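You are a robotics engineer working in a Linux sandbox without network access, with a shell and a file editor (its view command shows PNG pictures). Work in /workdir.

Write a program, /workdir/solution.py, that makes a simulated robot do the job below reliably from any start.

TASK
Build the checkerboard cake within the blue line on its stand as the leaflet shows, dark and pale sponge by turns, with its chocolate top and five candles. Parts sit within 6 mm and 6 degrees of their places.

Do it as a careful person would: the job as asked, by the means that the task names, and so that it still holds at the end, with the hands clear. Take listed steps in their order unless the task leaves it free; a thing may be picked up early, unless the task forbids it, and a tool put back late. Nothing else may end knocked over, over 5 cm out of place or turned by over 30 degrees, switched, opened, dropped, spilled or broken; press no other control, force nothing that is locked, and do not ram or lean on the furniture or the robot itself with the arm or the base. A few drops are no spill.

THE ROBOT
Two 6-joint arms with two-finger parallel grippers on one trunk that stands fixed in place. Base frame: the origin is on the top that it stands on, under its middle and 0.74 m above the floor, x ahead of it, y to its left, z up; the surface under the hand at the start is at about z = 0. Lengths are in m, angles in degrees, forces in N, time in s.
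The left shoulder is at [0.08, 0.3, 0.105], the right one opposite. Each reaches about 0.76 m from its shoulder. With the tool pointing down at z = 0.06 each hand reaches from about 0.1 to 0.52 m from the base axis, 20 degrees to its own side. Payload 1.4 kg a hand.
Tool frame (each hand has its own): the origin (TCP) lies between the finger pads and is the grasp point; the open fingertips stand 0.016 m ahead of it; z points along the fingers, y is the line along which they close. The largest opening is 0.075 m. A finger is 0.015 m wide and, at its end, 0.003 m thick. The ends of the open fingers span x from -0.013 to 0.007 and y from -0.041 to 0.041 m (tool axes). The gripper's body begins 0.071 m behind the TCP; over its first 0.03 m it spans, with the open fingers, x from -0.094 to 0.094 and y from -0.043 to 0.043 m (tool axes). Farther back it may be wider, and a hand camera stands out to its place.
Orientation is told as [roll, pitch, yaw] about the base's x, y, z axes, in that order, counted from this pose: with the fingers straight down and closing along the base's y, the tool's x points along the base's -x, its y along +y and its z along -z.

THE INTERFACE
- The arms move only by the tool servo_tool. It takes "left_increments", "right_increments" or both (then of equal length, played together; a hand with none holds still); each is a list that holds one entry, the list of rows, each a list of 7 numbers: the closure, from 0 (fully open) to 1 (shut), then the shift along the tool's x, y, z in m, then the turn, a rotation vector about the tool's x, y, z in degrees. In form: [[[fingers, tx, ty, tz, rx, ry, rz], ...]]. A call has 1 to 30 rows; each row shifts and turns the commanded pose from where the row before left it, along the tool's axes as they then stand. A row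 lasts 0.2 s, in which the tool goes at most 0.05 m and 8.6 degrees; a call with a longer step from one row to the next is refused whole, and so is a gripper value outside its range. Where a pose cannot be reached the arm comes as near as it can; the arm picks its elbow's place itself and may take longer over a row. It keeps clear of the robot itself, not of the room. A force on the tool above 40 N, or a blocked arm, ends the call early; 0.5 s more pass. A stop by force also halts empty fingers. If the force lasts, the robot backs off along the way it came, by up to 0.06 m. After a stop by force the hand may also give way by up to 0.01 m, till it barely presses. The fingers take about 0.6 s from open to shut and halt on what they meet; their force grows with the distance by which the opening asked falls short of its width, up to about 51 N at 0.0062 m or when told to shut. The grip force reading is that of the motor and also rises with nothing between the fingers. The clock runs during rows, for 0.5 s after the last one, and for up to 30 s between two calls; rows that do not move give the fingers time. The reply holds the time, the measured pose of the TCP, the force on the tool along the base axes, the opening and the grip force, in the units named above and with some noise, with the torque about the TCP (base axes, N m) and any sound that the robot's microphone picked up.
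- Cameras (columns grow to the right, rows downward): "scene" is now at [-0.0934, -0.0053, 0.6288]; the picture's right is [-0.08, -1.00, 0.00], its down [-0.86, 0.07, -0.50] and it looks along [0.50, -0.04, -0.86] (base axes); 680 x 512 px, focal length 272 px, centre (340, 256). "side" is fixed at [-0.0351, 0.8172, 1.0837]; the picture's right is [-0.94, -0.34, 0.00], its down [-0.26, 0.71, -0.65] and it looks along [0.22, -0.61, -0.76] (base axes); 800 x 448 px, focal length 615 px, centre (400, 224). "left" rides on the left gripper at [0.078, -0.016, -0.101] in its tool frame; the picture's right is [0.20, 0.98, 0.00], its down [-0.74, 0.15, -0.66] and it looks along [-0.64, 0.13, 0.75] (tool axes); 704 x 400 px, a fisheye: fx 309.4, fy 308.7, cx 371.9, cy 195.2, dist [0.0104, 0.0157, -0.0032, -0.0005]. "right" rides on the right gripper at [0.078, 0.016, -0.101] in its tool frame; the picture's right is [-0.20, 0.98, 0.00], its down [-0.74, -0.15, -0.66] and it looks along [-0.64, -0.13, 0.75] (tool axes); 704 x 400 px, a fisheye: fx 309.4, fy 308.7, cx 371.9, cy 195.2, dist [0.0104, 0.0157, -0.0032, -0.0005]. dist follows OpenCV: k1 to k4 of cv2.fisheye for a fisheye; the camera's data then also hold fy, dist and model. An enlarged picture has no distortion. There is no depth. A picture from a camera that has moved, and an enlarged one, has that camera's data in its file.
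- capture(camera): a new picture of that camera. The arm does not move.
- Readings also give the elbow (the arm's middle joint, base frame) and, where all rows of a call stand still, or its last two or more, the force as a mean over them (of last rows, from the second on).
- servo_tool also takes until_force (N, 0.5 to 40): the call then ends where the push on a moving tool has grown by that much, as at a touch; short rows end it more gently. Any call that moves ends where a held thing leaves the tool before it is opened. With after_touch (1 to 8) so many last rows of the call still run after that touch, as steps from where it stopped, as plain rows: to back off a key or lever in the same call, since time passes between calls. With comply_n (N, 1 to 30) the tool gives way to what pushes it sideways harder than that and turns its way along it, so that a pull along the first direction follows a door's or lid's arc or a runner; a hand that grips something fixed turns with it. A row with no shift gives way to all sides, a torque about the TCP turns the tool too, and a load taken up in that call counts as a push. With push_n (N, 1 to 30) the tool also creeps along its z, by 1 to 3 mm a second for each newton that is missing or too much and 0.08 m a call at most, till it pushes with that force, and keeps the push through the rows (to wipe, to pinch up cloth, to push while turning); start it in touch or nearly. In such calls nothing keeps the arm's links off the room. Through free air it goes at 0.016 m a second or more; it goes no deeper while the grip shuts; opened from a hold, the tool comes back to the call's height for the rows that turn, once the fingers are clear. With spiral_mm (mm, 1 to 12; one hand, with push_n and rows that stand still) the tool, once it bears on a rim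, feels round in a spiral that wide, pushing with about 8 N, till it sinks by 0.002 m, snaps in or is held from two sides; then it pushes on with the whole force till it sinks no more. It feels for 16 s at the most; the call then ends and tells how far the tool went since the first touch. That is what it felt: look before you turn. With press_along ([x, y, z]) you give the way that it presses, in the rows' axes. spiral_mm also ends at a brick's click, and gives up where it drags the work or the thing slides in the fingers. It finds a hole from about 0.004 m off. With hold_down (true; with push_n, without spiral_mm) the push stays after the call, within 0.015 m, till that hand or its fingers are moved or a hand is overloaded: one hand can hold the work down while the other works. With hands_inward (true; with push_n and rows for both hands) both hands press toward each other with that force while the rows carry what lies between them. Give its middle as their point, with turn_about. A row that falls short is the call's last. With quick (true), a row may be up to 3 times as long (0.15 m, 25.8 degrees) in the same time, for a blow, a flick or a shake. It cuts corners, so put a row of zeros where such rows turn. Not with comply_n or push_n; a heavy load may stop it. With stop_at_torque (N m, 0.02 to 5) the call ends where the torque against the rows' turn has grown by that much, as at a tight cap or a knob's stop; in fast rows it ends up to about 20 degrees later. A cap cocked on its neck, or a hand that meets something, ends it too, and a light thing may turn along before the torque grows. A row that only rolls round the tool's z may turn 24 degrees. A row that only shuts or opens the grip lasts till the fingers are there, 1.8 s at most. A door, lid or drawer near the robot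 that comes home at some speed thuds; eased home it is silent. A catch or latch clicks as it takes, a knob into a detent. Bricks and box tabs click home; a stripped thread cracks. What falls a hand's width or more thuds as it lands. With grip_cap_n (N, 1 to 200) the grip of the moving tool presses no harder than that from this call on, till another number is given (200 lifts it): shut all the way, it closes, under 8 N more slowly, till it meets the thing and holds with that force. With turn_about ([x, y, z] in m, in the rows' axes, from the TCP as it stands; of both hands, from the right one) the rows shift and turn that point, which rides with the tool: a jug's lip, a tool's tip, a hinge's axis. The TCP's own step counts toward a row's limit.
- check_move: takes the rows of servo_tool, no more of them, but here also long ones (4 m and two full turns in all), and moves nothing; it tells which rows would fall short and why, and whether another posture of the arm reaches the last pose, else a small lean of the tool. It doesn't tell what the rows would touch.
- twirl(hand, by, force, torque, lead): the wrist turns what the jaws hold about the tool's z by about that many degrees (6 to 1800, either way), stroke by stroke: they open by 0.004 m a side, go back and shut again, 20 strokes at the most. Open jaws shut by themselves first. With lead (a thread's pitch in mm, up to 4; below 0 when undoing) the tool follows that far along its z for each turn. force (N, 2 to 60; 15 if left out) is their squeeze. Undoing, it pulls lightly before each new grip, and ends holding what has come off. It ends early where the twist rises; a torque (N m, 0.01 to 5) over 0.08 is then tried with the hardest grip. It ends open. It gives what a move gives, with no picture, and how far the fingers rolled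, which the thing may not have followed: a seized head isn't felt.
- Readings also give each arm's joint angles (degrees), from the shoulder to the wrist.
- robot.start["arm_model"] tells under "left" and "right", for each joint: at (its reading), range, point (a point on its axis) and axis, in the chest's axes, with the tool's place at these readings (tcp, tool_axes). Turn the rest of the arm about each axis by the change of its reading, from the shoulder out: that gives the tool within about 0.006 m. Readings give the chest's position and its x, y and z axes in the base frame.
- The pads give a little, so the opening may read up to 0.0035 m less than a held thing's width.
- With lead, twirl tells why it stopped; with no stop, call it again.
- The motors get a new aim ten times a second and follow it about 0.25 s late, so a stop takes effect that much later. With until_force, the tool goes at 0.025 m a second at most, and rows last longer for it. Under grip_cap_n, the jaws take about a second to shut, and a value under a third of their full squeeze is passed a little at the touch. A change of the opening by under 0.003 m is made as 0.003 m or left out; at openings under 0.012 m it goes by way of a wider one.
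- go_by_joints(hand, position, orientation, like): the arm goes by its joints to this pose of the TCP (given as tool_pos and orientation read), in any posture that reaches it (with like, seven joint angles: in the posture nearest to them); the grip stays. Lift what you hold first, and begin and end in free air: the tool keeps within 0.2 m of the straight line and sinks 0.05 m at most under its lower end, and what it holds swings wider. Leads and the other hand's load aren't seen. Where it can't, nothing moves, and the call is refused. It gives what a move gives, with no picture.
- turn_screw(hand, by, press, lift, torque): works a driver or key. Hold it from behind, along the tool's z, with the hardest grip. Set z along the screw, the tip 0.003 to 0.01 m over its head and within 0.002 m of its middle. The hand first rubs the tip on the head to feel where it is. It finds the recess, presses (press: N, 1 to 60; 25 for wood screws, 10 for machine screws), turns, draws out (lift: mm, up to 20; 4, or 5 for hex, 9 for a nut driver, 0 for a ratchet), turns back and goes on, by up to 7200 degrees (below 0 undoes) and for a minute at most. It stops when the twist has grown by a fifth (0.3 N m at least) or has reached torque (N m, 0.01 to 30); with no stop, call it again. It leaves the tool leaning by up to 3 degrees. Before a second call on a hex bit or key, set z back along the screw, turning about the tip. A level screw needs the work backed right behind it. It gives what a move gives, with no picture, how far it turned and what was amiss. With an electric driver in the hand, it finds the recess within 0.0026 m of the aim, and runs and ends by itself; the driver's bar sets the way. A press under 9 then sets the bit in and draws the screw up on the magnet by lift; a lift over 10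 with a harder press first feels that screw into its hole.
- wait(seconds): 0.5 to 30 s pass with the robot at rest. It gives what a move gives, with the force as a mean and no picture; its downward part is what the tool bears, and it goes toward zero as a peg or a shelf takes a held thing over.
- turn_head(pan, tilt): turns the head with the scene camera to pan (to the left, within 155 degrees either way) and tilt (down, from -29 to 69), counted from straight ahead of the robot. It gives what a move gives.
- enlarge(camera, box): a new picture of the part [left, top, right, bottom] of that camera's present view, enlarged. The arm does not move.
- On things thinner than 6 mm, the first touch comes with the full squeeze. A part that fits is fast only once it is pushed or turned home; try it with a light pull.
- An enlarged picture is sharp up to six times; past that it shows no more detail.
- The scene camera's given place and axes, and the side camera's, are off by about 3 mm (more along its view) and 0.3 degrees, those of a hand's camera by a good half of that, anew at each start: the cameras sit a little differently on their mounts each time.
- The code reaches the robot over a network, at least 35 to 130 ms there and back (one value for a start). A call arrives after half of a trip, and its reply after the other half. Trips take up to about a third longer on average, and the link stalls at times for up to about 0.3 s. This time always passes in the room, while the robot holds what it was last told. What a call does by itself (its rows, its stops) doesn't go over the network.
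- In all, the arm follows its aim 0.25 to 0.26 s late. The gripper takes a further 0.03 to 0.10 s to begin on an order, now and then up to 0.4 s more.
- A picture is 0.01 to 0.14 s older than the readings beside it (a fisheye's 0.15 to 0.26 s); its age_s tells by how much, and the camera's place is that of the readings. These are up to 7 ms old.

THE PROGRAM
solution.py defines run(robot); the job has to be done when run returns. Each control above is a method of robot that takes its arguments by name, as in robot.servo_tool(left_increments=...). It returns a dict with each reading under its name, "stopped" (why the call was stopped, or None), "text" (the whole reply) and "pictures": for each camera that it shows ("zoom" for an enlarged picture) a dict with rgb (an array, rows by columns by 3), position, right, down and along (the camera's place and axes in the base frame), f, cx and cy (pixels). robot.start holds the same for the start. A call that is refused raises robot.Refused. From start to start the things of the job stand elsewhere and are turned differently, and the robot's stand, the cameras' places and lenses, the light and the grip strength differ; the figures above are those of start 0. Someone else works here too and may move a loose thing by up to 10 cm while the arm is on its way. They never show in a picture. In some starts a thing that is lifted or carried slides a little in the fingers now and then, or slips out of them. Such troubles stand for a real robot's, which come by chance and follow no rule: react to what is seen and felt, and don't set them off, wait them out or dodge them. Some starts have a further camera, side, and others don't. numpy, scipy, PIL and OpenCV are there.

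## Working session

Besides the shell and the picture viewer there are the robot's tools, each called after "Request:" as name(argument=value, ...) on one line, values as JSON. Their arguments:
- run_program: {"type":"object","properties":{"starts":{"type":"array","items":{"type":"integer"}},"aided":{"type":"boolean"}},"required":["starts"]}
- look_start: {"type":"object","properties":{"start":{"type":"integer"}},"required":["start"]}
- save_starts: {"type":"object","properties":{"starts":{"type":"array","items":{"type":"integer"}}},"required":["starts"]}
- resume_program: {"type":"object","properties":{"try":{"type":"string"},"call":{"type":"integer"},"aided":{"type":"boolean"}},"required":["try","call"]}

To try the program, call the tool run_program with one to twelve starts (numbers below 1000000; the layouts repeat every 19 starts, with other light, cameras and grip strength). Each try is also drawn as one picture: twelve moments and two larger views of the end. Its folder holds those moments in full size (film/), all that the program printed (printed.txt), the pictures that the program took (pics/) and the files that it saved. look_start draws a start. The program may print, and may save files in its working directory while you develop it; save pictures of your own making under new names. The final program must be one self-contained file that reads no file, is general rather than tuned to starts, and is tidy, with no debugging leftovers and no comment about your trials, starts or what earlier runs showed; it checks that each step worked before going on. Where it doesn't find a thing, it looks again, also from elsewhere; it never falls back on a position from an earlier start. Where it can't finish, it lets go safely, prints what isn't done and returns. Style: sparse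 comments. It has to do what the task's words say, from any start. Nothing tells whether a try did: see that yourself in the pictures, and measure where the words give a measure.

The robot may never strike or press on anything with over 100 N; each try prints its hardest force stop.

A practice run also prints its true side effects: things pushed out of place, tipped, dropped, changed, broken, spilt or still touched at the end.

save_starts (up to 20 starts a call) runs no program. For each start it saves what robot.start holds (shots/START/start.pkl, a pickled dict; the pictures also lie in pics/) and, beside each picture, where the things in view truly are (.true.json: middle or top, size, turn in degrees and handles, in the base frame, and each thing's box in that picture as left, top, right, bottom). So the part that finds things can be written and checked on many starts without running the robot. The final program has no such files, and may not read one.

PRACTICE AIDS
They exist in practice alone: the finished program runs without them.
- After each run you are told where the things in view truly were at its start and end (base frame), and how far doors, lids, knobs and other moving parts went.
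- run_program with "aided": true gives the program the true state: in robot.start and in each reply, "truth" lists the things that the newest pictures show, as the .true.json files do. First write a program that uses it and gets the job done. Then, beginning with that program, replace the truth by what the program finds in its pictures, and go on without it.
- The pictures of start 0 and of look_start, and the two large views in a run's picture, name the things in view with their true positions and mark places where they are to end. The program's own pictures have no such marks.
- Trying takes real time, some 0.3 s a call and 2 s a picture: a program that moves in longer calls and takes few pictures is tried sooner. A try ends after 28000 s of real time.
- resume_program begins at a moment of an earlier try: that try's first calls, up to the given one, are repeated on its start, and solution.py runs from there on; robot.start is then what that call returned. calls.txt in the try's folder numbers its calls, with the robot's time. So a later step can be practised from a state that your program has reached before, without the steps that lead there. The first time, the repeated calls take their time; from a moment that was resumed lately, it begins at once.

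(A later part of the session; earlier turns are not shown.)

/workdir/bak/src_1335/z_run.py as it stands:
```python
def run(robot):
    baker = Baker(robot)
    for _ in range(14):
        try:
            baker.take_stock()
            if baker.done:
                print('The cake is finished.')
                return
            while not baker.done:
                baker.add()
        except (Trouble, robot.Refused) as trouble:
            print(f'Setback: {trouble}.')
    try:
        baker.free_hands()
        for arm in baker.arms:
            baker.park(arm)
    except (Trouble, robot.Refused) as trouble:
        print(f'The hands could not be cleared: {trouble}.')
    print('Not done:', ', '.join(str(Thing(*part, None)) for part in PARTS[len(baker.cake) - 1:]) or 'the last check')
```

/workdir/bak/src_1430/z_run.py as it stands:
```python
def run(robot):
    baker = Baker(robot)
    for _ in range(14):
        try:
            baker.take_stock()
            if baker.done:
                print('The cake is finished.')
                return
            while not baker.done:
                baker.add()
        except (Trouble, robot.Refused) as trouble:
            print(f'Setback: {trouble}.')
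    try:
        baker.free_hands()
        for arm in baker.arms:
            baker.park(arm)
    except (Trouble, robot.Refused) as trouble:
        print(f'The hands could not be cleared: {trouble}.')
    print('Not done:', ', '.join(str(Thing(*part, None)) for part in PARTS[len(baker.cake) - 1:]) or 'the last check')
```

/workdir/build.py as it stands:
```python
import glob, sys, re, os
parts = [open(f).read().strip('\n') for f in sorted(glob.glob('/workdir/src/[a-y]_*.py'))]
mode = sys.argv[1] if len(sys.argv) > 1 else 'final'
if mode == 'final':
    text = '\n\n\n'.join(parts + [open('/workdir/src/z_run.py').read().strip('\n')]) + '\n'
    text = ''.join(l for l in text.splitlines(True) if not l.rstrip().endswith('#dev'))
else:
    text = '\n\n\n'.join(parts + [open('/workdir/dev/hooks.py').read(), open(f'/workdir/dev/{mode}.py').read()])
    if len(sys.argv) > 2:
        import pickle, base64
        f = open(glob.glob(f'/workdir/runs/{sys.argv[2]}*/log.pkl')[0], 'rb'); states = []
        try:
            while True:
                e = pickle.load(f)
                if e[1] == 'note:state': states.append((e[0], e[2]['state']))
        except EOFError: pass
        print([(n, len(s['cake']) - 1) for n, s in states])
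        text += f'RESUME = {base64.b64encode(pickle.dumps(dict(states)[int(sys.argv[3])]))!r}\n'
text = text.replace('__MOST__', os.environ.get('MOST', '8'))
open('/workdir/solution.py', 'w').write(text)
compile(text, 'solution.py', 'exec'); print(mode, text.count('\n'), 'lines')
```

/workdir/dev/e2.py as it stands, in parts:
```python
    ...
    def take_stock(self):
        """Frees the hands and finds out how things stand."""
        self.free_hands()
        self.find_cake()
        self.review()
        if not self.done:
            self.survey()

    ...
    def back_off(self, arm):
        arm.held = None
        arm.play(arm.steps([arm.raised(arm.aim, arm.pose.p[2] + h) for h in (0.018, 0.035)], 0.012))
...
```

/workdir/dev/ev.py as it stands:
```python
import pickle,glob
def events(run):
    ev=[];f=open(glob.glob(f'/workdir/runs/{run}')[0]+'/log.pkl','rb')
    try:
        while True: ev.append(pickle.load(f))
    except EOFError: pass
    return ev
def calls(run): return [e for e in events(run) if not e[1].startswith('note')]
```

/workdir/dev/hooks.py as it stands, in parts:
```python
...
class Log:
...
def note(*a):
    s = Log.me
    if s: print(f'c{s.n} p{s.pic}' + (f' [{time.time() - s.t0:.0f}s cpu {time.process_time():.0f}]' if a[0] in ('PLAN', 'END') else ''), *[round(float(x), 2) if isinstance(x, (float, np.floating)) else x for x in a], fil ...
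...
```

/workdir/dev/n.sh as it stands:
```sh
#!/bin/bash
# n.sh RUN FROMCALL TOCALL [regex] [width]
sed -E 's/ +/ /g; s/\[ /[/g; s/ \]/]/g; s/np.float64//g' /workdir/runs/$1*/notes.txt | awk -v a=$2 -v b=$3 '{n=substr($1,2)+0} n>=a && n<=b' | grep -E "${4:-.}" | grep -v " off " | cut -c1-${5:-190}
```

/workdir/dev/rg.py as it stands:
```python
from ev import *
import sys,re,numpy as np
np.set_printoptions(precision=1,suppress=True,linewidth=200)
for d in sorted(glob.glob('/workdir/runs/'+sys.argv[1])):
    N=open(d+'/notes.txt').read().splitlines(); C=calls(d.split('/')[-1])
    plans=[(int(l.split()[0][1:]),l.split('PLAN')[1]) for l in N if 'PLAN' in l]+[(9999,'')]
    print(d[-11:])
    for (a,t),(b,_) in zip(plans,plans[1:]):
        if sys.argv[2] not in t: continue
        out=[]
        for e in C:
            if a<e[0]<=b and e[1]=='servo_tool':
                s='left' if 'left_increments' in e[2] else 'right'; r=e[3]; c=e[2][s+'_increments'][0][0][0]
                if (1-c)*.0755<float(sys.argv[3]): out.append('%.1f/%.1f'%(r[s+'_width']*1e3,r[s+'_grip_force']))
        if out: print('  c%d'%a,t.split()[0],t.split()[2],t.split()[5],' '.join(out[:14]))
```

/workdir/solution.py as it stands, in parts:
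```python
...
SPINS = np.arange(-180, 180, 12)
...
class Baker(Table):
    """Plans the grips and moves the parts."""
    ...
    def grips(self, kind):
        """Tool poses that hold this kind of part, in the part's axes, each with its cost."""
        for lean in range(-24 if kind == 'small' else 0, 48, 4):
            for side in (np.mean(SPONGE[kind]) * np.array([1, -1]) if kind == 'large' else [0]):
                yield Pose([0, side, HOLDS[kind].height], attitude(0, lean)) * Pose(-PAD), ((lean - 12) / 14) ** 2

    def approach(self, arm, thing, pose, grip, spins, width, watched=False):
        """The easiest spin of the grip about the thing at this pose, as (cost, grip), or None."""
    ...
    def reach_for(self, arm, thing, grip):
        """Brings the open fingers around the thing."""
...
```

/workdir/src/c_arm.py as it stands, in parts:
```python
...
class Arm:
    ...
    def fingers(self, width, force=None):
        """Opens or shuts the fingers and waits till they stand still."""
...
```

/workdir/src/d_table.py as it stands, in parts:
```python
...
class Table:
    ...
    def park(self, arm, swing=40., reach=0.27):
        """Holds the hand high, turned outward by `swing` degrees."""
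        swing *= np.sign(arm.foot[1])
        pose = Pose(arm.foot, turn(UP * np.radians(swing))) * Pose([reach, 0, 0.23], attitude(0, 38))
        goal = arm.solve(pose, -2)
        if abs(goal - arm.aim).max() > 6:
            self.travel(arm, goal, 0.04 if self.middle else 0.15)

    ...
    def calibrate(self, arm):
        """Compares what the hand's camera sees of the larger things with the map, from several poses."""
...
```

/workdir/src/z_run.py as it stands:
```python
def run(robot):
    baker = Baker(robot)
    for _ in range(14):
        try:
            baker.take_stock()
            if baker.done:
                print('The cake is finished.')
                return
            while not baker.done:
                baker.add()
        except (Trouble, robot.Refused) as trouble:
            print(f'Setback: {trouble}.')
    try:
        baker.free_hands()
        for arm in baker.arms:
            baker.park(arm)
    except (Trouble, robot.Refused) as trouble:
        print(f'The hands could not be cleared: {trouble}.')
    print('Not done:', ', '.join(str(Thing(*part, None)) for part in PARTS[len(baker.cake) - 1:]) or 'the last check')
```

```bash
cd /workdir; cat dev/x_grip.py; for d in runs/*; do if grep -q "def run" $d/solution.py 2>/dev/null && grep -q "force" $d/printed.txt 2>/dev/null; then echo $d; fi; done; grep -l "grip_cap" runs/*/calls.txt | sed 's/.calls.txt//; s/runs.//' | tr '\n' ' '; cd dev; python3 rg.py '027*' round 0.045 | cut -c1-110 | grep -v "0$"
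```

```text
def run(robot):
    robot = Log(robot)
    b = Baker(robot)
    b.find_stand(); b.survey()
    arm = b.arms[0]; b.use(arm)
    def st(tag, t):
        r = true_of(t)[0]
        note('>', tag, 'w', arm.width * 1e3, 'F', robot.last.get('right_grip_force'), 'tcp', arm.pose.p * 1e3, 'true', np.array(r['centre']) * 1e3, 't', r['tilt'], 'yaw', r['yaw'], r['size'])
    def trial(t, grip, spin, w0, close, w1):
        arm.closure = 1 - w0 / OPEN
        b.travel(arm, arm.solve((t.pose.spun(spin) * grip).shifted(.04 * UP), -2))
        v = arm.look(); f = detect(v, t.kind, t.tone, t.pose.p, .03, [t.pose.p[2]], b.others(t), 1)
        if f: t.pose = f[0].pose; note('  found', f[0].quality, f[0].count, miss(t))
        else: note('  lost')
        g = t.pose.spun(spin) * grip
        arm.settle(g); st('down', t)
        close(); st('shut', t)
        arm.play([arm.aim] * 3); st('wait', t)
        arm.move(g.shifted(.06 * UP), .008); st('up', t)
        arm.play(arm.steps([arm.aim + [6, 0, 0, 0, 0, 0], arm.aim + [-6, 0, 0, 0, 0, 0], arm.aim], .02)); 
        arm.settle(g.shifted(.06 * UP)); st('swayed', t); arm.look()
        arm.move(g, .008); st('back', t)
        arm.fingers(w1, 200); arm.move(g.shifted(.04 * UP)); st('open', t)
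    near = lambda kind: min((t for t in b.loose if t.kind == kind and t.pose.p[0] > .26), key=lambda t: norm(t.pose.p - arm.foot))
    t = near('small'); az = heading(t.pose.p - arm.foot)
    for w in (.036, .039, .042):
        note('INSIDE', w)
        trial(t, Pose([0, 0, .010], attitude(0, 15)) * Pose(-PAD), az, .018, lambda: arm.fingers(w), .02)
    note('WALL small')
    trial(t, Pose([0, -.036, .0195], attitude(0, 15)) * Pose(-PAD), az, .042, lambda: arm.fingers(0, 6), .04)
    t = near('round'); az = heading(t.pose.p - arm.foot)
    for F in (4, 6):
        note('ROUND', F)
        trial(t, Pose([0, 0, .0195], attitude(0, 15)) * Pose(-PAD), az, .066, lambda: arm.fingers(0, F), .066)
    t = near('large'); az = heading(t.pose.p - arm.foot)
    for F in (5, 6, 7, 10, 20):
        note('LARGE', F)
        trial(t, Pose([0, -.0603, .008], attitude(0, 10)) * Pose(-PAD), az - 30, .044, lambda: arm.fingers(0, F), .044)
    arm.look()
runs/002_start0
runs/003_start0
runs/015_start0
runs/015_start10
runs/015_start22
runs/015_start5
  c94 dark right 12.0 18.2/0.0 37.8/1.0 37.8/1.2 37.8/1.0 37.8/1.3 37.8/0.9 37.8/1.1 37.8/1.4 37.8/1.1 37.8/0.
  c197 pale right 12.0 39.4/3.4 38.7/5.0 38.7/4.9 38.7/4.8 38.7/4.7 38.7/4.8 38.7/4.3 38.7/4.5 38.7/4.6
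  c279 dark right 16.0 38.1/0.2 38.1/1.6 38.1/1.3 38.1/1.9 38.1/1.8 38.1/1.7 38.1/1.3 38.1/1.2 38.1/1.5 38.1/1
/027_start1
  c85 dark right 16.0 17.5/0.0 36.7/5.9 36.7/6.3 36.7/6.4 36.7/6.1 36.7/6.8 36.7/6.1 36.7/7.1 36.7/6.2 36.7/6.
027_start11
  c87 dark right 16.0 17.5/0.0 38.6/4.6 38.6/4.3 38.6/4.3 38.6/5.1 38.6/4.5 38.6/4.9 38.6/5.0 38.6/4.8 38.6/4.
027_start13
  c77 dark right 16.0 17.5/0.1 37.6/6.0 37.6/6.3 37.6/6.3 37.6/6.3 37.6/6.2 37.6/5.6 37.6/6.2 37.6/6.3 37.6/5.
027_start14
  c87 dark right 12.0 39.4/3.8 39.4/3.5 39.4/4.8 39.4/3.3 39.4/3.6 39.4/4.5 39.4/4.5 39.4/3.7 39.4/3.6 39.4/3.
  c171 pale right 12.0 37.9/5.8 37.9/6.5 37.9/6.1 37.9/5.2 37.9/5.9 37.9/5.9 37.9/6.0 37.9/5.9 37.9/6.1
  c259 dark right 16.0 39.4/4.1 39.4/3.9 39.4/3.4 39.4/3.3 39.4/3.9 39.4/3.9 39.4/4.1 39.4/4.1 39.4/3.7 39.4/3
027_start17
  c76 dark right 12.0 37.0/7.3 37.0/7.5 37.0/6.8 37.0/7.0 37.0/7.8 37.0/7.3
  c151 pale right 12.0 39.0/4.6 39.0/4.5 39.0/4.2 39.0/4.4 39.0/4.3 39.0/4.6 39.0/4.2 39.0/4.3 39.0/4.5
  c231 dark right 16.0 37.5/0.3 38.0/0.9 38.0/1.0 38.0/1.5 38.0/1.4 38.0/0.7 38.0/0.9
/027_start2
/027_start3
  c97 dark right 16.0 18.0/0.1 38.0/0.9 38.0/1.1 38.2/0.5 38.2/0.4 38.2/0.5 38.2/1.0 38.2/0.7 38.0/0.1
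  c199 pale right 20.0 38.5/6.1 38.5/4.7 38.5/5.1 38.5/5.0 38.5/4.8 38.5/4.9 38.5/4.9 38.5/4.7 38.5/4.5 38.5/4
  c308 dark right 24.0 38.5/3.4 38.5/4.5 38.5/4.8 38.5/5.3 38.5/4.7 38.5/4.7 38.5/4.7
/027_start5
  c87 dark right 12.0 38.4/4.3 38.6/5.0 38.6/4.7 38.6/4.7 38.6/4.2 38.6/4.8 38.6/4.8 38.6/4.8 38.6/4.9 38.6/4.
  c167 pale right 12.0 36.1/6.3 37.8/0.5 37.8/1.0 37.8/0.4 37.8/0.5 37.8/0.3 37.8/1.0 37.8/0.5 37.8/0.2
  c251 dark right 16.0 37.5/6.6 37.5/7.5 37.5/7.1 37.5/7.0 37.5/7.2 37.5/7.3 37.5/7.2
/027_start7
  c84 dark right 12.0 36.5/5.7 36.5/6.5 36.5/6.4 36.5/6.1 36.5/6.6 36.5/5.6 36.5/7.0 36.5/6.4 36.5/6.2
  c160 pale right 16.0 38.3/5.2 38.3/5.0 38.3/5.0 38.3/5.3 38.3/5.2 38.3/4.8 38.3/4.8 38.3/4.8 38.3/5.4
  c267 dark right 20.0 39.4/4.1 39.4/3.5 39.4/4.5 39.4/3.8 39.4/3.9 39.4/4.2
/027_start8
  c81 dark right 12.0 38.8/4.3 38.8/4.7 38.8/4.2 38.8/4.4 38.8/4.4 38.8/4.8 38.8/4.8 38.8/4.5 38.8/4.7 38.8/4.
  c165 pale right 12.0 39.5/4.1 39.5/3.3 38.4/5.2 38.4/4.7 38.4/4.8 38.4/5.2 38.4/4.7
  c296 dark right 16.0 37.2/7.1 37.2/7.3 37.2/6.9 37.2/6.9 37.2/7.1 37.2/6.8 37.2/6.9 37.2/7.1
/027_start9
  c138 dark right 12.0 38.6/4.2 38.7/4.9 38.7/4.8 38.7/5.1 38.7/4.7 38.7/4.2 38.6/5.1 38.7/5.8 38.7/4.9 38.7/4
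```

```bash
cd /workdir; grep -l "ROUND" runs/*/notes.txt runs/*/printed.txt 2>/dev/null; for f in $(grep -l "ROUND" runs/*/notes.txt runs/*/printed.txt 2>/dev/null); do sed -E 's/ +/ /g' $f | awk '/ROUND/{on=1} /LARGE/{on=0} on' | grep -E "ROUND|shut|up |open" | cut -c1-60; done; cd dev; python3 rg.py '027_start[03589]' large 0.02 | cut -c1-100; python3 rg.py '029_start[0359]' top 0.02 | cut -c1-100; python3 - <<'EOF'
from ev import *
import numpy as np
# free-air behaviour: asked vs read
for run in ('029_start9','029_start0','029_start5'):
    prev={}; out=[]
    for e in calls(run):
        if e[1]=='servo_tool':
            s='left' if 'left_increments' in e[2] else 'right'; c=(1-e[2][s+'_increments'][0][0][0])*75.5; w=e[3][s+'_width']*1e3
            if s in prev and abs(prev[s][0]-c)>.1 and c>1: out.append('%.0f>%.1f:%.1f'%(prev[s][1],c,w))
            prev[s]=(c,w)
    print(run,' '.join(out[:36]))
EOF
```

```text
runs/010_start5/notes.txt
c74 p23 ROUND 4
c78 p24 > shut w 39.2 F 5.2 tcp [ 313.1 -424.5 46.3] true [ 
c80 p24 > up w 39.2 F 4.1 tcp [ 313.3 -424.2 103.4] true [ 3
c86 p25 > open w 65.0 F 0.0 tcp [ 313.3 -424.2 84.8] true [ 
c86 p25 ROUND 6
c90 p26 > shut w 0.0 F 31.0 tcp [ 312.3 -423.5 46.5] true [ 
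c92 p26 > up w 0.0 F 31.1 tcp [ 313. -423.7 104.5] true [ 27
c98 p27 > open w 66.1 F 0.1 tcp [ 312. -423.8 83.1] true [ 2
/027_start0
  c19 dark ring lean 20.5/7.6 19.5/6.4 19.2/5.9 19.2/6.3 19.2/6.6 19.2/5.8 19.2/6.8 19.2/5.5 19.2/6.
  c136 pale ring lean 20.8/14.3 19.2/6.5 18.9/6.2 18.9/5.0 18.9/5.1 18.9/5.4 18.9/5.6 18.9/4.5 18.9/
  c224 dark ring lean 21.4/9.0 19.8/7.2 19.8/6.2 19.8/5.9 19.8/5.4 19.8/6.0 19.8/5.7 19.8/5.7 19.8/5
/027_start3
  c19 dark ring lean 20.3/7.8 19.8/5.2 19.5/4.8 19.8/5.4 19.5/5.3 19.5/5.1 19.8/4.7 19.8/4.5 19.5/5.
  c134 pale ring lean 20.5/3.7 19.5/5.7 18.5/6.3 18.5/6.3 18.5/7.3 18.5/6.6 18.5/6.0 18.5/6.3 18.5/6
  c227 dark ring lean 21.5/4.2 20.5/5.2 19.5/5.0 19.5/5.5 19.5/5.3 19.5/5.0 19.5/4.7 19.5/4.9 19.5/5
/027_start5
  c16 dark ring lean 21.0/5.3 20.7/4.0 19.9/7.2 19.9/6.9 19.6/6.7 19.6/6.5 19.6/6.6 19.6/6.1 19.6/6.
  c114 pale ring lean 21.3/5.5 20.2/7.1 19.9/5.5 19.9/5.8 19.9/5.0 19.9/5.7 19.9/5.4 19.9/5.8
  c192 dark ring lean 21.8/3.8 20.7/4.4 20.7/4.4 19.9/7.6 19.6/7.1 19.6/6.5 19.6/5.9 19.6/5.4 19.6/6
/027_start8
  c16 dark ring lean 21.7/4.8 20.5/5.0 20.1/4.8 19.8/6.5 19.8/6.8 19.8/6.7 19.8/6.9 19.8/7.1 19.8/6.
  c109 pale ring lean 21.3/4.2 20.5/5.5 19.8/7.4 19.4/6.1 19.4/5.8 19.4/6.6 19.4/5.6 19.4/6.2 19.4/6
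  c189 dark ring lean 21.3/8.3 20.5/4.6 19.8/5.8 19.8/6.0 19.8/5.9
  c232 dark ring lean 21.3/5.4 20.5/6.1 20.5/5.4 20.5/5.3 20.5/4.7
  c248 dark ring lean 21.3/4.9 20.5/7.0 20.1/6.1 20.1/6.0 20.1/5.5 20.1/6.0 20.1/5.4
/027_start9
  c78 dark ring lean 21.1/6.4 20.2/7.3 20.0/6.0 19.8/5.5 19.9/5.6 19.9/5.2 19.9/6.0 19.9/5.3 19.9/5.
  c171 pale ring lean 21.1/7.8 20.5/4.5 20.5/4.7 16.9/0.1 0.0/13.5 0.0/13.1
  c225 pale ring lean 21.1/5.3 20.3/7.2 20.0/6.1 20.0/5.9 20.0/6.4 20.0/6.1 20.0/5.8 20.0/6.1 20.0/5
/029_start0
  c435 dark right 20.0 34.9/1.6 34.6/2.2 33.9/2.1 33.9/2.5 33.9/2.4 33.9/2.0 33.9/2.0 33.9/1.8 33.9/
/029_start3
  c347 dark right 28.0 31.0/16.9 31.0/5.8 31.0/5.5 31.0/6.0 31.0/5.8 31.0/6.2 31.0/5.6 31.0/5.9 31.0
/029_start5
  c297 dark right 20.0 35.3/1.7 33.6/2.1 33.6/2.6 33.6/2.2 33.6/2.2 33.6/1.7 33.6/1.9 33.6/2.9 33.6/
/029_start9
029_start9 75>43.0:43.0 20>33.0:32.8 33>12.0:11.8 12>35.0:30.6 32>18.0:17.5 18>66.0:65.8 66>43.5:43.0 43>38.5:38.2 38>53.0:52.4 52>43.0:42.4 20>33.0:33.1 33>12.0:12.2 12>35.0:28.6 31>18.0:18.1 18>66.0:65.4 65>43.5:42.0 42>38.5:38.7 38>53.0:53.0 75>43.0:43.0 20>33.0:32.9 53>12.0:12.0 12>35.0:30.4 32>18.0:17.5 18>66.0:65.8 66>43.5:43.2 43>38.5:38.6 39>53.0:52.6
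029_start0 75>43.0:42.9 18>33.0:33.0 33>12.0:12.2 12>35.0:32.0 32>18.0:18.2 75>66.0:65.9 66>43.5:43.2 43>38.5:38.4 38>53.0:52.5 18>43.0:43.2 18>33.0:33.0 52>12.0:12.5 12>35.0:30.1 32>18.0:17.9 18>12.0:11.8 12>35.0:31.0 32>18.0:18.2 18>66.0:65.0 65>43.5:43.2 43>38.5:36.8 37>53.0:52.8 53>43.0:42.6 20>33.0:32.6 33>12.0:11.8 12>35.0:31.0 32>18.0:18.2 18>66.0:65.0 65>43.5:43.2 43>38.5:36.8 37>53.0:52.8 53>58.0:57.9 34>48.0:47.7 48>30.0:28.8 7>20.0:19.8 20>30.0:29.8 7>20.0:20.5
029_start5 75>43.0:43.1 20>33.0:32.8 33>12.0:10.9 11>35.0:31.4 32>18.0:17.9 18>66.0:65.8 66>43.5:42.0 42>38.5:37.8 38>53.0:52.9 53>43.0:42.8 20>33.0:32.8 33>12.0:10.6 11>35.0:27.2 29>18.0:17.4 17>66.0:65.2 65>43.5:43.4 43>38.5:37.5 38>53.0:52.4 52>43.0:42.3 20>33.0:32.5 32>12.0:13.4 13>35.0:26.9 29>18.0:19.6 20>66.0:65.5 66>43.5:43.1 43>38.5:37.8 38>53.0:52.9 53>58.0:57.7 34>48.0:47.6 48>30.0:29.7 7>20.0:20.2 20>30.0:30.2 7>20.0:19.3 19>30.0:29.4 7>20.0:19.6 20>30.0:29.7
```

```bash
cd /workdir; for d in runs/01[1-9]* runs/02[0-6]*; do h=$(grep -o "'round': Hold([^)]*)" $d/solution.py | head -1); [ -n "$h" ] && [ -f $d/notes.txt ] && grep -q "PLAN.* round" $d/notes.txt && { echo "$d $h"; (cd dev; python3 rg.py $(basename $d) round 0.045 | tail -n +2 | cut -c1-130); }; done
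```

```text
runs/012_start0 'round': Hold(0.0195, 0.066, 0.0468, 0., 4., 0.053)
  c94 dark right 12.0 18.2/0.0 40.6/3.1 40.6/2.5 40.6/2.4 40.6/3.3 40.6/3.5 40.6/2.5 40.6/2.4 40.6/3.1 40.6/2.6 36.8/3.9 37.1/5.3
runs/012_start17 'round': Hold(0.0195, 0.066, 0.0468, 0., 4., 0.053)
  c94 dark right 12.0 40.5/3.3 40.5/3.1 40.5/3.1 40.5/2.6 40.5/3.3 40.5/3.3 40.5/2.7 40.5/3.0 40.5/3.0 40.5/2.8 36.5/2.4
runs/013_start0 'round': Hold(0.0195, 0.066, 0.0468, 0., 4., 0.053)
  c83 dark right 12.0 17.6/0.0 40.6/2.6 40.6/2.7 40.6/2.7 40.6/2.5 40.6/2.7 40.6/2.6 40.6/3.2 40.6/2.8 40.6/2.2
runs/013_start17 'round': Hold(0.0195, 0.066, 0.0468, 0., 4., 0.053)
  c94 dark right 12.0 37.5/6.3 37.5/7.0 37.5/6.4 37.5/6.2 37.5/6.0 37.5/6.4 37.5/6.4 37.5/6.2 37.5/6.0
runs/013_start4 'round': Hold(0.0195, 0.066, 0.0468, 0., 4., 0.053)
  c80 dark right 12.0 18.2/0.1 39.3/4.1 39.3/3.3 39.3/4.0 39.3/4.0 39.3/3.6 39.3/3.2 39.3/3.8 39.3/4.1 39.3/3.8 39.3/3.6
runs/013_start5 'round': Hold(0.0195, 0.066, 0.0468, 0., 4., 0.053)
  c91 dark right 12.0 40.3/2.8 40.3/3.0 40.3/2.8 40.3/3.0 40.3/2.7 40.3/3.2 40.3/3.5 40.3/3.5 40.3/3.3
runs/017_start10 'round': Hold(0.018, 0.066, 0.0468, 0., 5., 0.053)
  c68 dark right 12.0 18.0/0.2 38.6/4.8 38.6/4.6 38.6/4.7 38.6/5.0 38.6/5.1 38.6/4.8
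runs/017_start15 'round': Hold(0.018, 0.066, 0.0468, 0., 5., 0.053)
  c76 dark right 12.0 38.0/8.1 37.5/5.9 37.5/6.3 37.5/5.5 37.5/5.7 37.5/5.9 37.5/6.2 37.5/6.1 37.5/5.7 37.5/5.9 37.5/6.2 37.5/5.9
  c155 pale right 12.0 39.1/4.3 39.1/4.0 39.1/4.8 39.1/4.9 39.1/4.2 39.1/4.7 39.1/4.5 39.1/4.3 39.1/4.0 39.1/3.8 39.1/3.8 39.1/3.6
  c192 pale right 12.0 38.2/4.9 38.4/5.6 38.4/5.0 38.4/5.5 38.4/5.1 38.4/5.6 38.4/5.4 38.4/5.1
runs/018_start15 'round': Hold(0.0195, 0.066, 0.0468, 0., 5., 0.053)
  c93 dark right 4.0 37.7/5.2 37.7/4.9 37.7/5.4 37.7/6.5 37.7/5.0 37.7/5.8 37.7/5.5 37.7/5.2 37.7/5.3 37.7/5.5 37.7/5.8 37.7/5.7 3
runs/019_start15 'round': Hold(0.0195, 0.066, 0.0468, 0., 5., 0.053)
  c0 pale right 12.0 36.8/9.6 36.3/6.6 36.3/7.3 36.3/6.8 36.3/7.1 36.3/6.9 36.3/7.2 36.3/7.2 36.3/7.1
  c93 dark right 16.0 38.2/8.8 37.7/5.7 37.7/5.7 37.7/6.3 37.7/5.8 37.7/6.4 37.7/6.2 37.7/6.4 37.7/6.2 37.7/5.8 37.7/6.1 37.7/5.9 
runs/026_start0 'round': Hold(0.0195, 0.066, 0.0468, 0., 5., 0.053)
  c86 dark right 12.0 17.9/0.1 36.5/1.2 33.6/6.7 33.6/6.2 33.6/6.2 33.6/6.5 33.6/6.2 33.6/6.3 33.6/6.0 33.6/6.5 33.6/6.0 33.6/6.3
  c210 pale right 12.0 36.2/10.1 33.3/5.8 33.6/6.7 33.6/6.5 33.6/6.8 33.6/6.8 33.6/6.9 33.6/6.9 33.6/6.5
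  c326 dark right 20.0 36.5/16.6 36.5/6.4 36.5/6.6 36.5/6.3 36.5/6.8 36.5/6.9 36.5/6.8 36.5/6.4 36.5/6.5 36.5/6.8 36.5/6.1 36.5/6.
  c405 dark right 16.0 38.1/3.6 38.1/4.2 38.1/4.6 38.1/3.8 38.1/4.5 38.1/3.5 38.1/4.1 38.1/4.5 38.1/4.1 38.1/4.1 38.1/4.0 38.1/4.2
  c444 dark right 16.0 38.4/3.7 38.4/3.9 38.4/4.1 38.4/3.5 38.4/3.7 38.4/3.3 38.4/4.4 38.4/4.0 38.4/3.5 38.4/3.4 38.4/3.4 38.4/3.8
  c528 dark right 16.0 38.7/4.7 38.7/4.1 38.7/4.8 38.7/4.4 38.7/4.7 38.7/5.0 38.7/5.0 38.7/4.6 38.7/5.2 38.7/5.2 38.7/5.2 38.7/4.7
runs/026_start14 'round': Hold(0.0195, 0.066, 0.0468, 0., 5., 0.053)
  c77 dark right 12.0 38.4/4.5 38.4/5.3 38.4/4.7 38.4/4.9 38.4/4.7 38.4/4.3 38.4/5.1 38.4/5.1 38.4/5.1 38.4/4.6 38.4/4.8 38.4/5.0 
  c168 pale right 12.0 37.9/6.4 37.9/6.3 37.9/6.0 37.9/6.0 37.9/6.7 37.9/6.1 37.9/5.8 37.9/5.8 37.9/6.3 37.9/5.8 37.9/6.3 37.9/5.9
runs/026_start3 'round': Hold(0.0195, 0.066, 0.0468, 0., 5., 0.053)
  c95 dark right 16.0 18.2/0.1
  c128 dark right 16.0 38.0/6.9 37.7/6.2 37.7/6.5 37.7/6.0 37.7/6.0 37.7/5.9 37.7/5.8 37.7/5.8 37.7/5.9 37.7/6.0 37.7/6.1 37.7/5.9
  c230 dark right 16.0 38.0/7.4 37.7/6.0 37.7/6.3 37.7/6.7 37.7/6.2 37.7/6.4 37.7/5.8 37.7/6.4 37.7/6.3 37.7/6.4 37.7/6.5 37.7/6.5
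  c284 dark right 16.0 35.7/4.2 34.0/6.0 34.0/6.2 34.0/5.8 34.0/5.9 34.0/5.4 34.0/6.4 34.0/5.4 34.0/6.0 34.0/5.6 34.0/6.4 34.0/6.1
  c368 dark right 16.0 39.5/4.5 39.5/3.9 39.5/3.7 39.5/4.1 39.5/3.7 39.5/4.0 39.5/4.5 39.5/4.4 39.5/3.8 39.5/3.9 39.5/4.0 39.5/3.9
  c456 dark right 16.0 40.3/3.7 40.3/3.2 40.3/2.3 40.3/3.5 40.3/3.6 40.3/2.9 40.3/3.4 40.3/2.9 40.3/3.0 40.3/3.5 40.3/3.2 40.3/3.2
runs/026_start8 'round': Hold(0.0195, 0.066, 0.0468, 0., 5., 0.053)
  c73 dark right 12.0 37.6/6.2 37.6/5.7 37.6/6.3 37.6/6.0 37.6/5.7 37.6/5.9 37.6/6.1 37.6/6.6 37.6/5.6 37.6/6.2 37.6/6.2 37.6/6.2 
  c181 pale right 12.0 36.9/6.4 36.9/7.2 36.9/7.0 35.3/6.3 35.3/5.9 35.3/6.0 35.3/6.7 35.3/6.4 35.3/6.4 35.3/5.9 35.3/6.5 35.3/6.0
  c264 pale right 16.0 37.2/9.0 36.5/7.3 36.5/7.0 36.5/7.0 36.5/7.0 36.5/7.1 36.5/7.1 36.5/7.3 36.5/6.9 36.5/7.4 36.5/6.7 36.5/7.1
  c381 dark right 16.0 38.4/5.1 38.4/4.9 38.4/4.9 38.4/4.6 38.4/5.2 38.4/4.3 38.4/4.7 38.4/4.9 38.4/4.6 38.4/4.5 38.4/5.1 38.4/5.1
  c472 dark right 16.0 38.4/4.6 38.4/5.2 38.4/5.1 38.4/5.4 38.4/5.3 38.4/5.4 38.4/4.9 38.4/5.2 38.4/4.8 38.4/5.2 38.4/5.0 38.4/5.4
  c561 dark right 16.0 35.0/2.0 35.3/5.8 35.3/5.3 35.3/5.9 35.3/6.0 35.3/5.8 35.3/6.5 35.3/6.8 35.3/6.4 35.3/5.8 35.3/6.1 35.3/6.0
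```

```bash
cd /workdir/dev; python3 - <<'EOF'
from ev import *
last=None
for e in calls('029_start9'):
    if 100<e[0]<140 or 296<e[0]<345:
        for t in e[3].get('truth') or []:
            if t['name']=='chocolate sponge round' and t['centre'][0]<.43:
                k={a:b for a,b in t.items() if a not in('box','name','boxes')}
                if e[0]>296 and t['centre'][2]<.07 and t['centre'][2]>.05: continue
                s=str(k)[:200]
                if s!=last: print(e[0],s)
                last=s
EOF
cd ..; dev/n.sh 029_start9 310 400 "PLAN|down|seat|TROUB|review|stray|error" 160
```

```text
101 {'centre': [0.312, -0.28, 0.027], 'size': [0.047, 0.047, 0.026], 'yaw': -90.0, 'tilt': 0, 'foot_top_z': [0.014, 0.04]}
115 {'centre': [0.417, -0.122, 0.112], 'size': [0.047, 0.047, 0.026], 'yaw': 75.0, 'tilt': 1, 'foot_top_z': [0.098, 0.126]}
116 {'centre': [0.312, -0.28, 0.027], 'size': [0.047, 0.047, 0.026], 'yaw': -90.0, 'tilt': 0, 'foot_top_z': [0.014, 0.04]}
116 {'centre': [0.417, -0.122, 0.112], 'size': [0.047, 0.047, 0.026], 'yaw': 75.0, 'tilt': 1, 'foot_top_z': [0.098, 0.126]}
117 {'centre': [0.312, -0.28, 0.027], 'size': [0.047, 0.047, 0.026], 'yaw': -90.0, 'tilt': 0, 'foot_top_z': [0.014, 0.04]}
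117 {'centre': [0.415, -0.119, 0.096], 'size': [0.047, 0.047, 0.026], 'yaw': 75.0, 'tilt': 1, 'foot_top_z': [0.083, 0.11]}
118 {'centre': [0.312, -0.28, 0.027], 'size': [0.047, 0.047, 0.026], 'yaw': -90.0, 'tilt': 0, 'foot_top_z': [0.014, 0.04]}
118 {'centre': [0.415, -0.118, 0.098], 'size': [0.047, 0.047, 0.026], 'yaw': 75.0, 'tilt': 1, 'foot_top_z': [0.084, 0.112]}
119 {'centre': [0.312, -0.28, 0.027], 'size': [0.047, 0.047, 0.026], 'yaw': -90.0, 'tilt': 0, 'foot_top_z': [0.014, 0.04]}
119 {'centre': [0.416, -0.119, 0.098], 'size': [0.047, 0.047, 0.026], 'yaw': 75.0, 'tilt': 1, 'foot_top_z': [0.084, 0.112]}
120 {'centre': [0.312, -0.28, 0.027], 'size': [0.047, 0.047, 0.026], 'yaw': -90.0, 'tilt': 0, 'foot_top_z': [0.014, 0.04]}
120 {'centre': [0.417, -0.12, 0.098], 'size': [0.047, 0.047, 0.026], 'yaw': 75.0, 'tilt': 1, 'foot_top_z': [0.084, 0.111]}
121 {'centre': [0.312, -0.28, 0.027], 'size': [0.047, 0.047, 0.026], 'yaw': -90.0, 'tilt': 0, 'foot_top_z': [0.014, 0.04]}
121 {'centre': [0.417, -0.12, 0.098], 'size': [0.047, 0.047, 0.026], 'yaw': 75.0, 'tilt': 1, 'foot_top_z': [0.084, 0.111]}
122 {'centre': [0.312, -0.28, 0.027], 'size': [0.047, 0.047, 0.026], 'yaw': -90.0, 'tilt': 0, 'foot_top_z': [0.014, 0.04]}
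122 {'centre': [0.417, -0.12, 0.098], 'size': [0.047, 0.047, 0.026], 'yaw': 75.0, 'tilt': 1, 'foot_top_z': [0.084, 0.111]}
123 {'centre': [0.312, -0.28, 0.027], 'size': [0.047, 0.047, 0.026], 'yaw': -90.0, 'tilt': 0, 'foot_top_z': [0.014, 0.04]}
123 {'centre': [0.417, -0.12, 0.098], 'size': [0.047, 0.047, 0.026], 'yaw': 75.0, 'tilt': 1, 'foot_top_z': [0.084, 0.111]}
124 {'centre': [0.312, -0.28, 0.027], 'size': [0.047, 0.047, 0.026], 'yaw': -90.0, 'tilt': 0, 'foot_top_z': [0.014, 0.04]}
124 {'centre': [0.416, -0.119, 0.083], 'size': [0.047, 0.047, 0.026], 'yaw': 75.0, 'tilt': 1, 'foot_top_z': [0.069, 0.097]}
125 {'centre': [0.312, -0.28, 0.027], 'size': [0.047, 0.047, 0.026], 'yaw': -90.0, 'tilt': 0, 'foot_top_z': [0.014, 0.04]}
125 {'centre': [0.416, -0.119, 0.083], 'size': [0.047, 0.047, 0.026], 'yaw': 75.0, 'tilt': 1, 'foot_top_z': [0.069, 0.097]}
126 {'centre': [0.312, -0.28, 0.027], 'size': [0.047, 0.047, 0.026], 'yaw': -90.0, 'tilt': 0, 'foot_top_z': [0.014, 0.04]}
126 {'centre': [0.417, -0.119, 0.067], 'size': [0.047, 0.047, 0.026], 'yaw': 75.0, 'tilt': 0, 'foot_top_z': [0.054, 0.08]}
127 {'centre': [0.312, -0.28, 0.027], 'size': [0.047, 0.047, 0.026], 'yaw': -90.0, 'tilt': 0, 'foot_top_z': [0.014, 0.04]}
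127 {'centre': [0.417, -0.119, 0.067], 'size': [0.047, 0.047, 0.026], 'yaw': 75.0, 'tilt': 0, 'foot_top_z': [0.054, 0.08]}
128 {'centre': [0.312, -0.28, 0.027], 'size': [0.047, 0.047, 0.026], 'yaw': -90.0, 'tilt': 0, 'foot_top_z': [0.014, 0.04]}
128 {'centre': [0.417, -0.119, 0.067], 'size': [0.047, 0.047, 0.026], 'yaw': 75.0, 'tilt': 0, 'foot_top_z': [0.054, 0.08]}
129 {'centre': [0.312, -0.28, 0.027], 'size': [0.047, 0.047, 0.026], 'yaw': -90.0, 'tilt': 0, 'foot_top_z': [0.014, 0.04]}
129 {'centre': [0.417, -0.119, 0.067], 'size': [0.047, 0.047, 0.026], 'yaw': 75.0, 'tilt': 0, 'foot_top_z': [0.054, 0.08]}
130 {'centre': [0.312, -0.28, 0.027], 'size': [0.047, 0.047, 0.026], 'yaw': -90.0, 'tilt': 0, 'foot_top_z': [0.014, 0.04]}
130 {'centre': [0.417, -0.119, 0.067], 'size': [0.047, 0.047, 0.026], 'yaw': 75.0, 'tilt': 0, 'foot_top_z': [0.054, 0.08]}
131 {'centre': [0.312, -0.28, 0.027], 'size': [0.047, 0.047, 0.026], 'yaw': -90.0, 'tilt': 0, 'foot_top_z': [0.014, 0.04]}
131 {'centre': [0.417, -0.119, 0.067], 'size': [0.047, 0.047, 0.026], 'yaw': 75.0, 'tilt': 0, 'foot_top_z': [0.054, 0.08]}
132 {'centre': [0.312, -0.28, 0.027], 'size': [0.047, 0.047, 0.026], 'yaw': -90.0, 'tilt': 0, 'foot_top_z': [0.014, 0.04]}
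132 {'centre': [0.417, -0.119, 0.067], 'size': [0.047, 0.047, 0.026], 'yaw': 75.0, 'tilt': 0, 'foot_top_z': [0.054, 0.08]}
133 {'centre': [0.312, -0.28, 0.027], 'size': [0.047, 0.047, 0.026], 'yaw': -90.0, 'tilt': 0, 'foot_top_z': [0.014, 0.04]}
133 {'centre': [0.417, -0.119, 0.067], 'size': [0.047, 0.047, 0.026], 'yaw': 75.0, 'tilt': 0, 'foot_top_z': [0.054, 0.08]}
134 {'centre': [0.312, -0.28, 0.027], 'size': [0.047, 0.047, 0.026], 'yaw': -90.0, 'tilt': 0, 'foot_top_z': [0.014, 0.04]}
134 {'centre': [0.417, -0.119, 0.067], 'size': [0.047, 0.047, 0.026], 'yaw': 75.0, 'tilt': 0, 'foot_top_z': [0.054, 0.08]}
135 {'centre': [0.312, -0.28, 0.027], 'size': [0.047, 0.047, 0.026], 'yaw': -90.0, 'tilt': 0, 'foot_top_z': [0.014, 0.04]}
135 {'centre': [0.417, -0.119, 0.067], 'size': [0.047, 0.047, 0.026], 'yaw': 75.0, 'tilt': 0, 'foot_top_z': [0.054, 0.08]}
136 {'centre': [0.312, -0.28, 0.027], 'size': [0.047, 0.047, 0.026], 'yaw': -90.0, 'tilt': 0, 'foot_top_z': [0.014, 0.04]}
136 {'centre': [0.417, -0.119, 0.067], 'size': [0.047, 0.047, 0.026], 'yaw': 75.0, 'tilt': 0, 'foot_top_z': [0.054, 0.08]}
137 {'centre': [0.312, -0.28, 0.027], 'size': [0.047, 0.047, 0.026], 'yaw': -90.0, 'tilt': 0, 'foot_top_z': [0.014, 0.04]}
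137 {'centre': [0.417, -0.119, 0.067], 'size': [0.047, 0.047, 0.026], 'yaw': 75.0, 'tilt': 0, 'foot_top_z': [0.054, 0.08]}
138 {'centre': [0.312, -0.28, 0.027], 'size': [0.047, 0.047, 0.026], 'yaw': -90.0, 'tilt': 0, 'foot_top_z': [0.014, 0.04]}
138 {'centre': [0.417, -0.119, 0.067], 'size': [0.047, 0.047, 0.026], 'yaw': 75.0, 'tilt': 0, 'foot_top_z': [0.054, 0.08]}
139 {'centre': [0.312, -0.28, 0.027], 'size': [0.047, 0.047, 0.026], 'yaw': -90.0, 'tilt': 0, 'foot_top_z': [0.014, 0.04]}
139 {'centre': [0.417, -0.119, 0.067], 'size': [0.047, 0.047, 0.026], 'yaw': 75.0, 'tilt': 0, 'foot_top_z': [0.054, 0.08]}
297 {'centre': [0.312, -0.28, 0.027], 'size': [0.047, 0.047, 0.026], 'yaw': -90.0, 'tilt': 0, 'foot_top_z': [0.014, 0.04]}
307 {'centre': [0.312, -0.281, 0.027], 'size': [0.047, 0.047, 0.026], 'yaw': -90.0, 'tilt': 0, 'foot_top_z': [0.014, 0.04]}
308 {'centre': [0.309, -0.281, 0.027], 'size': [0.047, 0.047, 0.026], 'yaw': -99.0, 'tilt': 0, 'foot_top_z': [0.014, 0.04]}
311 {'centre': [0.418, -0.125, 0.161], 'size': [0.047, 0.047, 0.026], 'yaw': -62.0, 'tilt': 2, 'foot_top_z': [0.147, 0.175]}
313 {'centre': [0.417, -0.119, 0.149], 'size': [0.047, 0.047, 0.026], 'yaw': -62.0, 'tilt': 2, 'foot_top_z': [0.135, 0.163]}
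314 {'centre': [0.418, -0.118, 0.149], 'size': [0.047, 0.047, 0.026], 'yaw': -62.0, 'tilt': 2, 'foot_top_z': [0.136, 0.163]}
315 {'centre': [0.417, -0.119, 0.146], 'size': [0.047, 0.047, 0.026], 'yaw': -62.0, 'tilt': 2, 'foot_top_z': [0.132, 0.16]}
316 {'centre': [0.418, -0.119, 0.15], 'size': [0.047, 0.047, 0.026], 'yaw': -62.0, 'tilt': 2, 'foot_top_z': [0.137, 0.164]}
320 {'centre': [0.419, -0.121, 0.151], 'size': [0.047, 0.047, 0.026], 'yaw': -62.0, 'tilt': 1, 'foot_top_z': [0.137, 0.164]}
322 {'centre': [0.418, -0.12, 0.133], 'size': [0.047, 0.047, 0.026], 'yaw': -62.0, 'tilt': 21, 'foot_top_z': [0.111, 0.155]}
c312 p119 error [-1.2 -4.9 11.4] 0.78 | true rel [0. -4. 42.] t2
c319 p121 error [-0.7 1.5 0.3] 1.04 | true rel [0. 2. 31.] t2
c321 p122 error [-0.1 -0.7 0.4] 0.4 | true rel [1. 0. 32.] t1
c323 p123 down [-2.5 -0.6 -0.] 1.49 16.0 | true rel [-1. 0. 14.] t21
c327 p124 seat 0.12 7.16 [0.1 -0. 10.8] 3.59 [100. 85.4 100.] | true [418. -120. 133.] t21 miss [2.1 -3.6 -3.9]
c327 p124 TROUBLE the dark round has not stayed in its place
c332 p126 seat 0.32 18.78 [0. -0. 8.3] 2.04 [100. 91.9 100.] | true [418. -120. 133.] t21 miss [0.5 -2.7 -5.7]
c332 p126 stray? 0.91 40.0 [0.3 5.7 15.9] 28.03 | true [418. -120. 133.] t21 miss [0.8 -3.1 0.4]
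c332 p126 review dark large ring 1.0
c332 p126 review pale small ring 0.99
c338 p129 TROUBLE no dark round is within reach
c342 p131 seat 0.34 20.0 [0. -0. 8.2] 2.03 [100. 91.2 100.] | true [418. -120. 133.] t21 miss [0.4 -2.8 -5.8]
c342 p131 stray? 0.91 31.0 [1.3 4.7 14.9] 25.45 | true [418. -120. 133.] t21 miss [1.6 -3.5 -0.4]
c342 p131 review dark large ring 1.0
c342 p131 review pale small ring 0.99
c348 p134 TROUBLE no dark round is within reach
c352 p136 seat 0.33 19.0 [0. -0. 8.1] 2.03 [100. 91.9 100.] | true [418. -120. 133.] t21 miss [0.4 -2.9 -5.9]
c352 p136 stray? 0.94 30.9 [0.7 4.7 15.4] 25.11 | true [418. -120. 133.] t21 miss [1. -3.5 0.2]
c352 p136 review dark large ring 1.0
c352 p136 review pale small ring 0.99
c358 p139 TROUBLE no dark round is within reach
```

```bash
cd /workdir; cat > dev/x_dent.py <<'EOF'
@guarded
def run(robot):
    robot = Log(robot)
    b = Baker(robot); b.take_stock()
    arm = b.arms[0]; b.calibrate(arm)
    S = {'A': (None, 0, 3), 'B': (None, 0, 4), 'C': (.045, .040, 200), 'D': (None, .039, 4), 'E': (.0445, 0, 4), 'F': (None, .0405, 200), 'G': (.0445, .039, 4)}
    for t, order in zip([t for t in b.loose if t.kind == 'round'], ('ADGBE', 'GEDAC', 'FCDGB')):
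        opts = [(c + r[0], r[1]) for g, c in b.grips('round') for r in [b.approach(arm, t, t.pose, g, SPINS, .066)] if r]
        if not opts: continue
        try: b.reach_for(arm, t, min(opts, key=lambda o: o[0])[1])
        except Trouble as e: print(e); b.back_off(arm); continue
        line = []
        for s in order:
            pre, asked, cap = S[s]; out = []
            for k in range(4):
                if pre: arm.fingers(pre, 200)
                arm.fingers(asked, cap)
                F = robot.last['right_grip_force']; out.append('%.1f/%.1f' % (arm.width * 1e3, F))
                arm.fingers(.058, 200)
            line.append(s + ' ' + ' '.join(out))
        note('RES', ' | '.join(line))
        b.back_off(arm)
    b.park(arm)
EOF
python3 build.py x_dent
```

```text
x_dent 1577 lines
```

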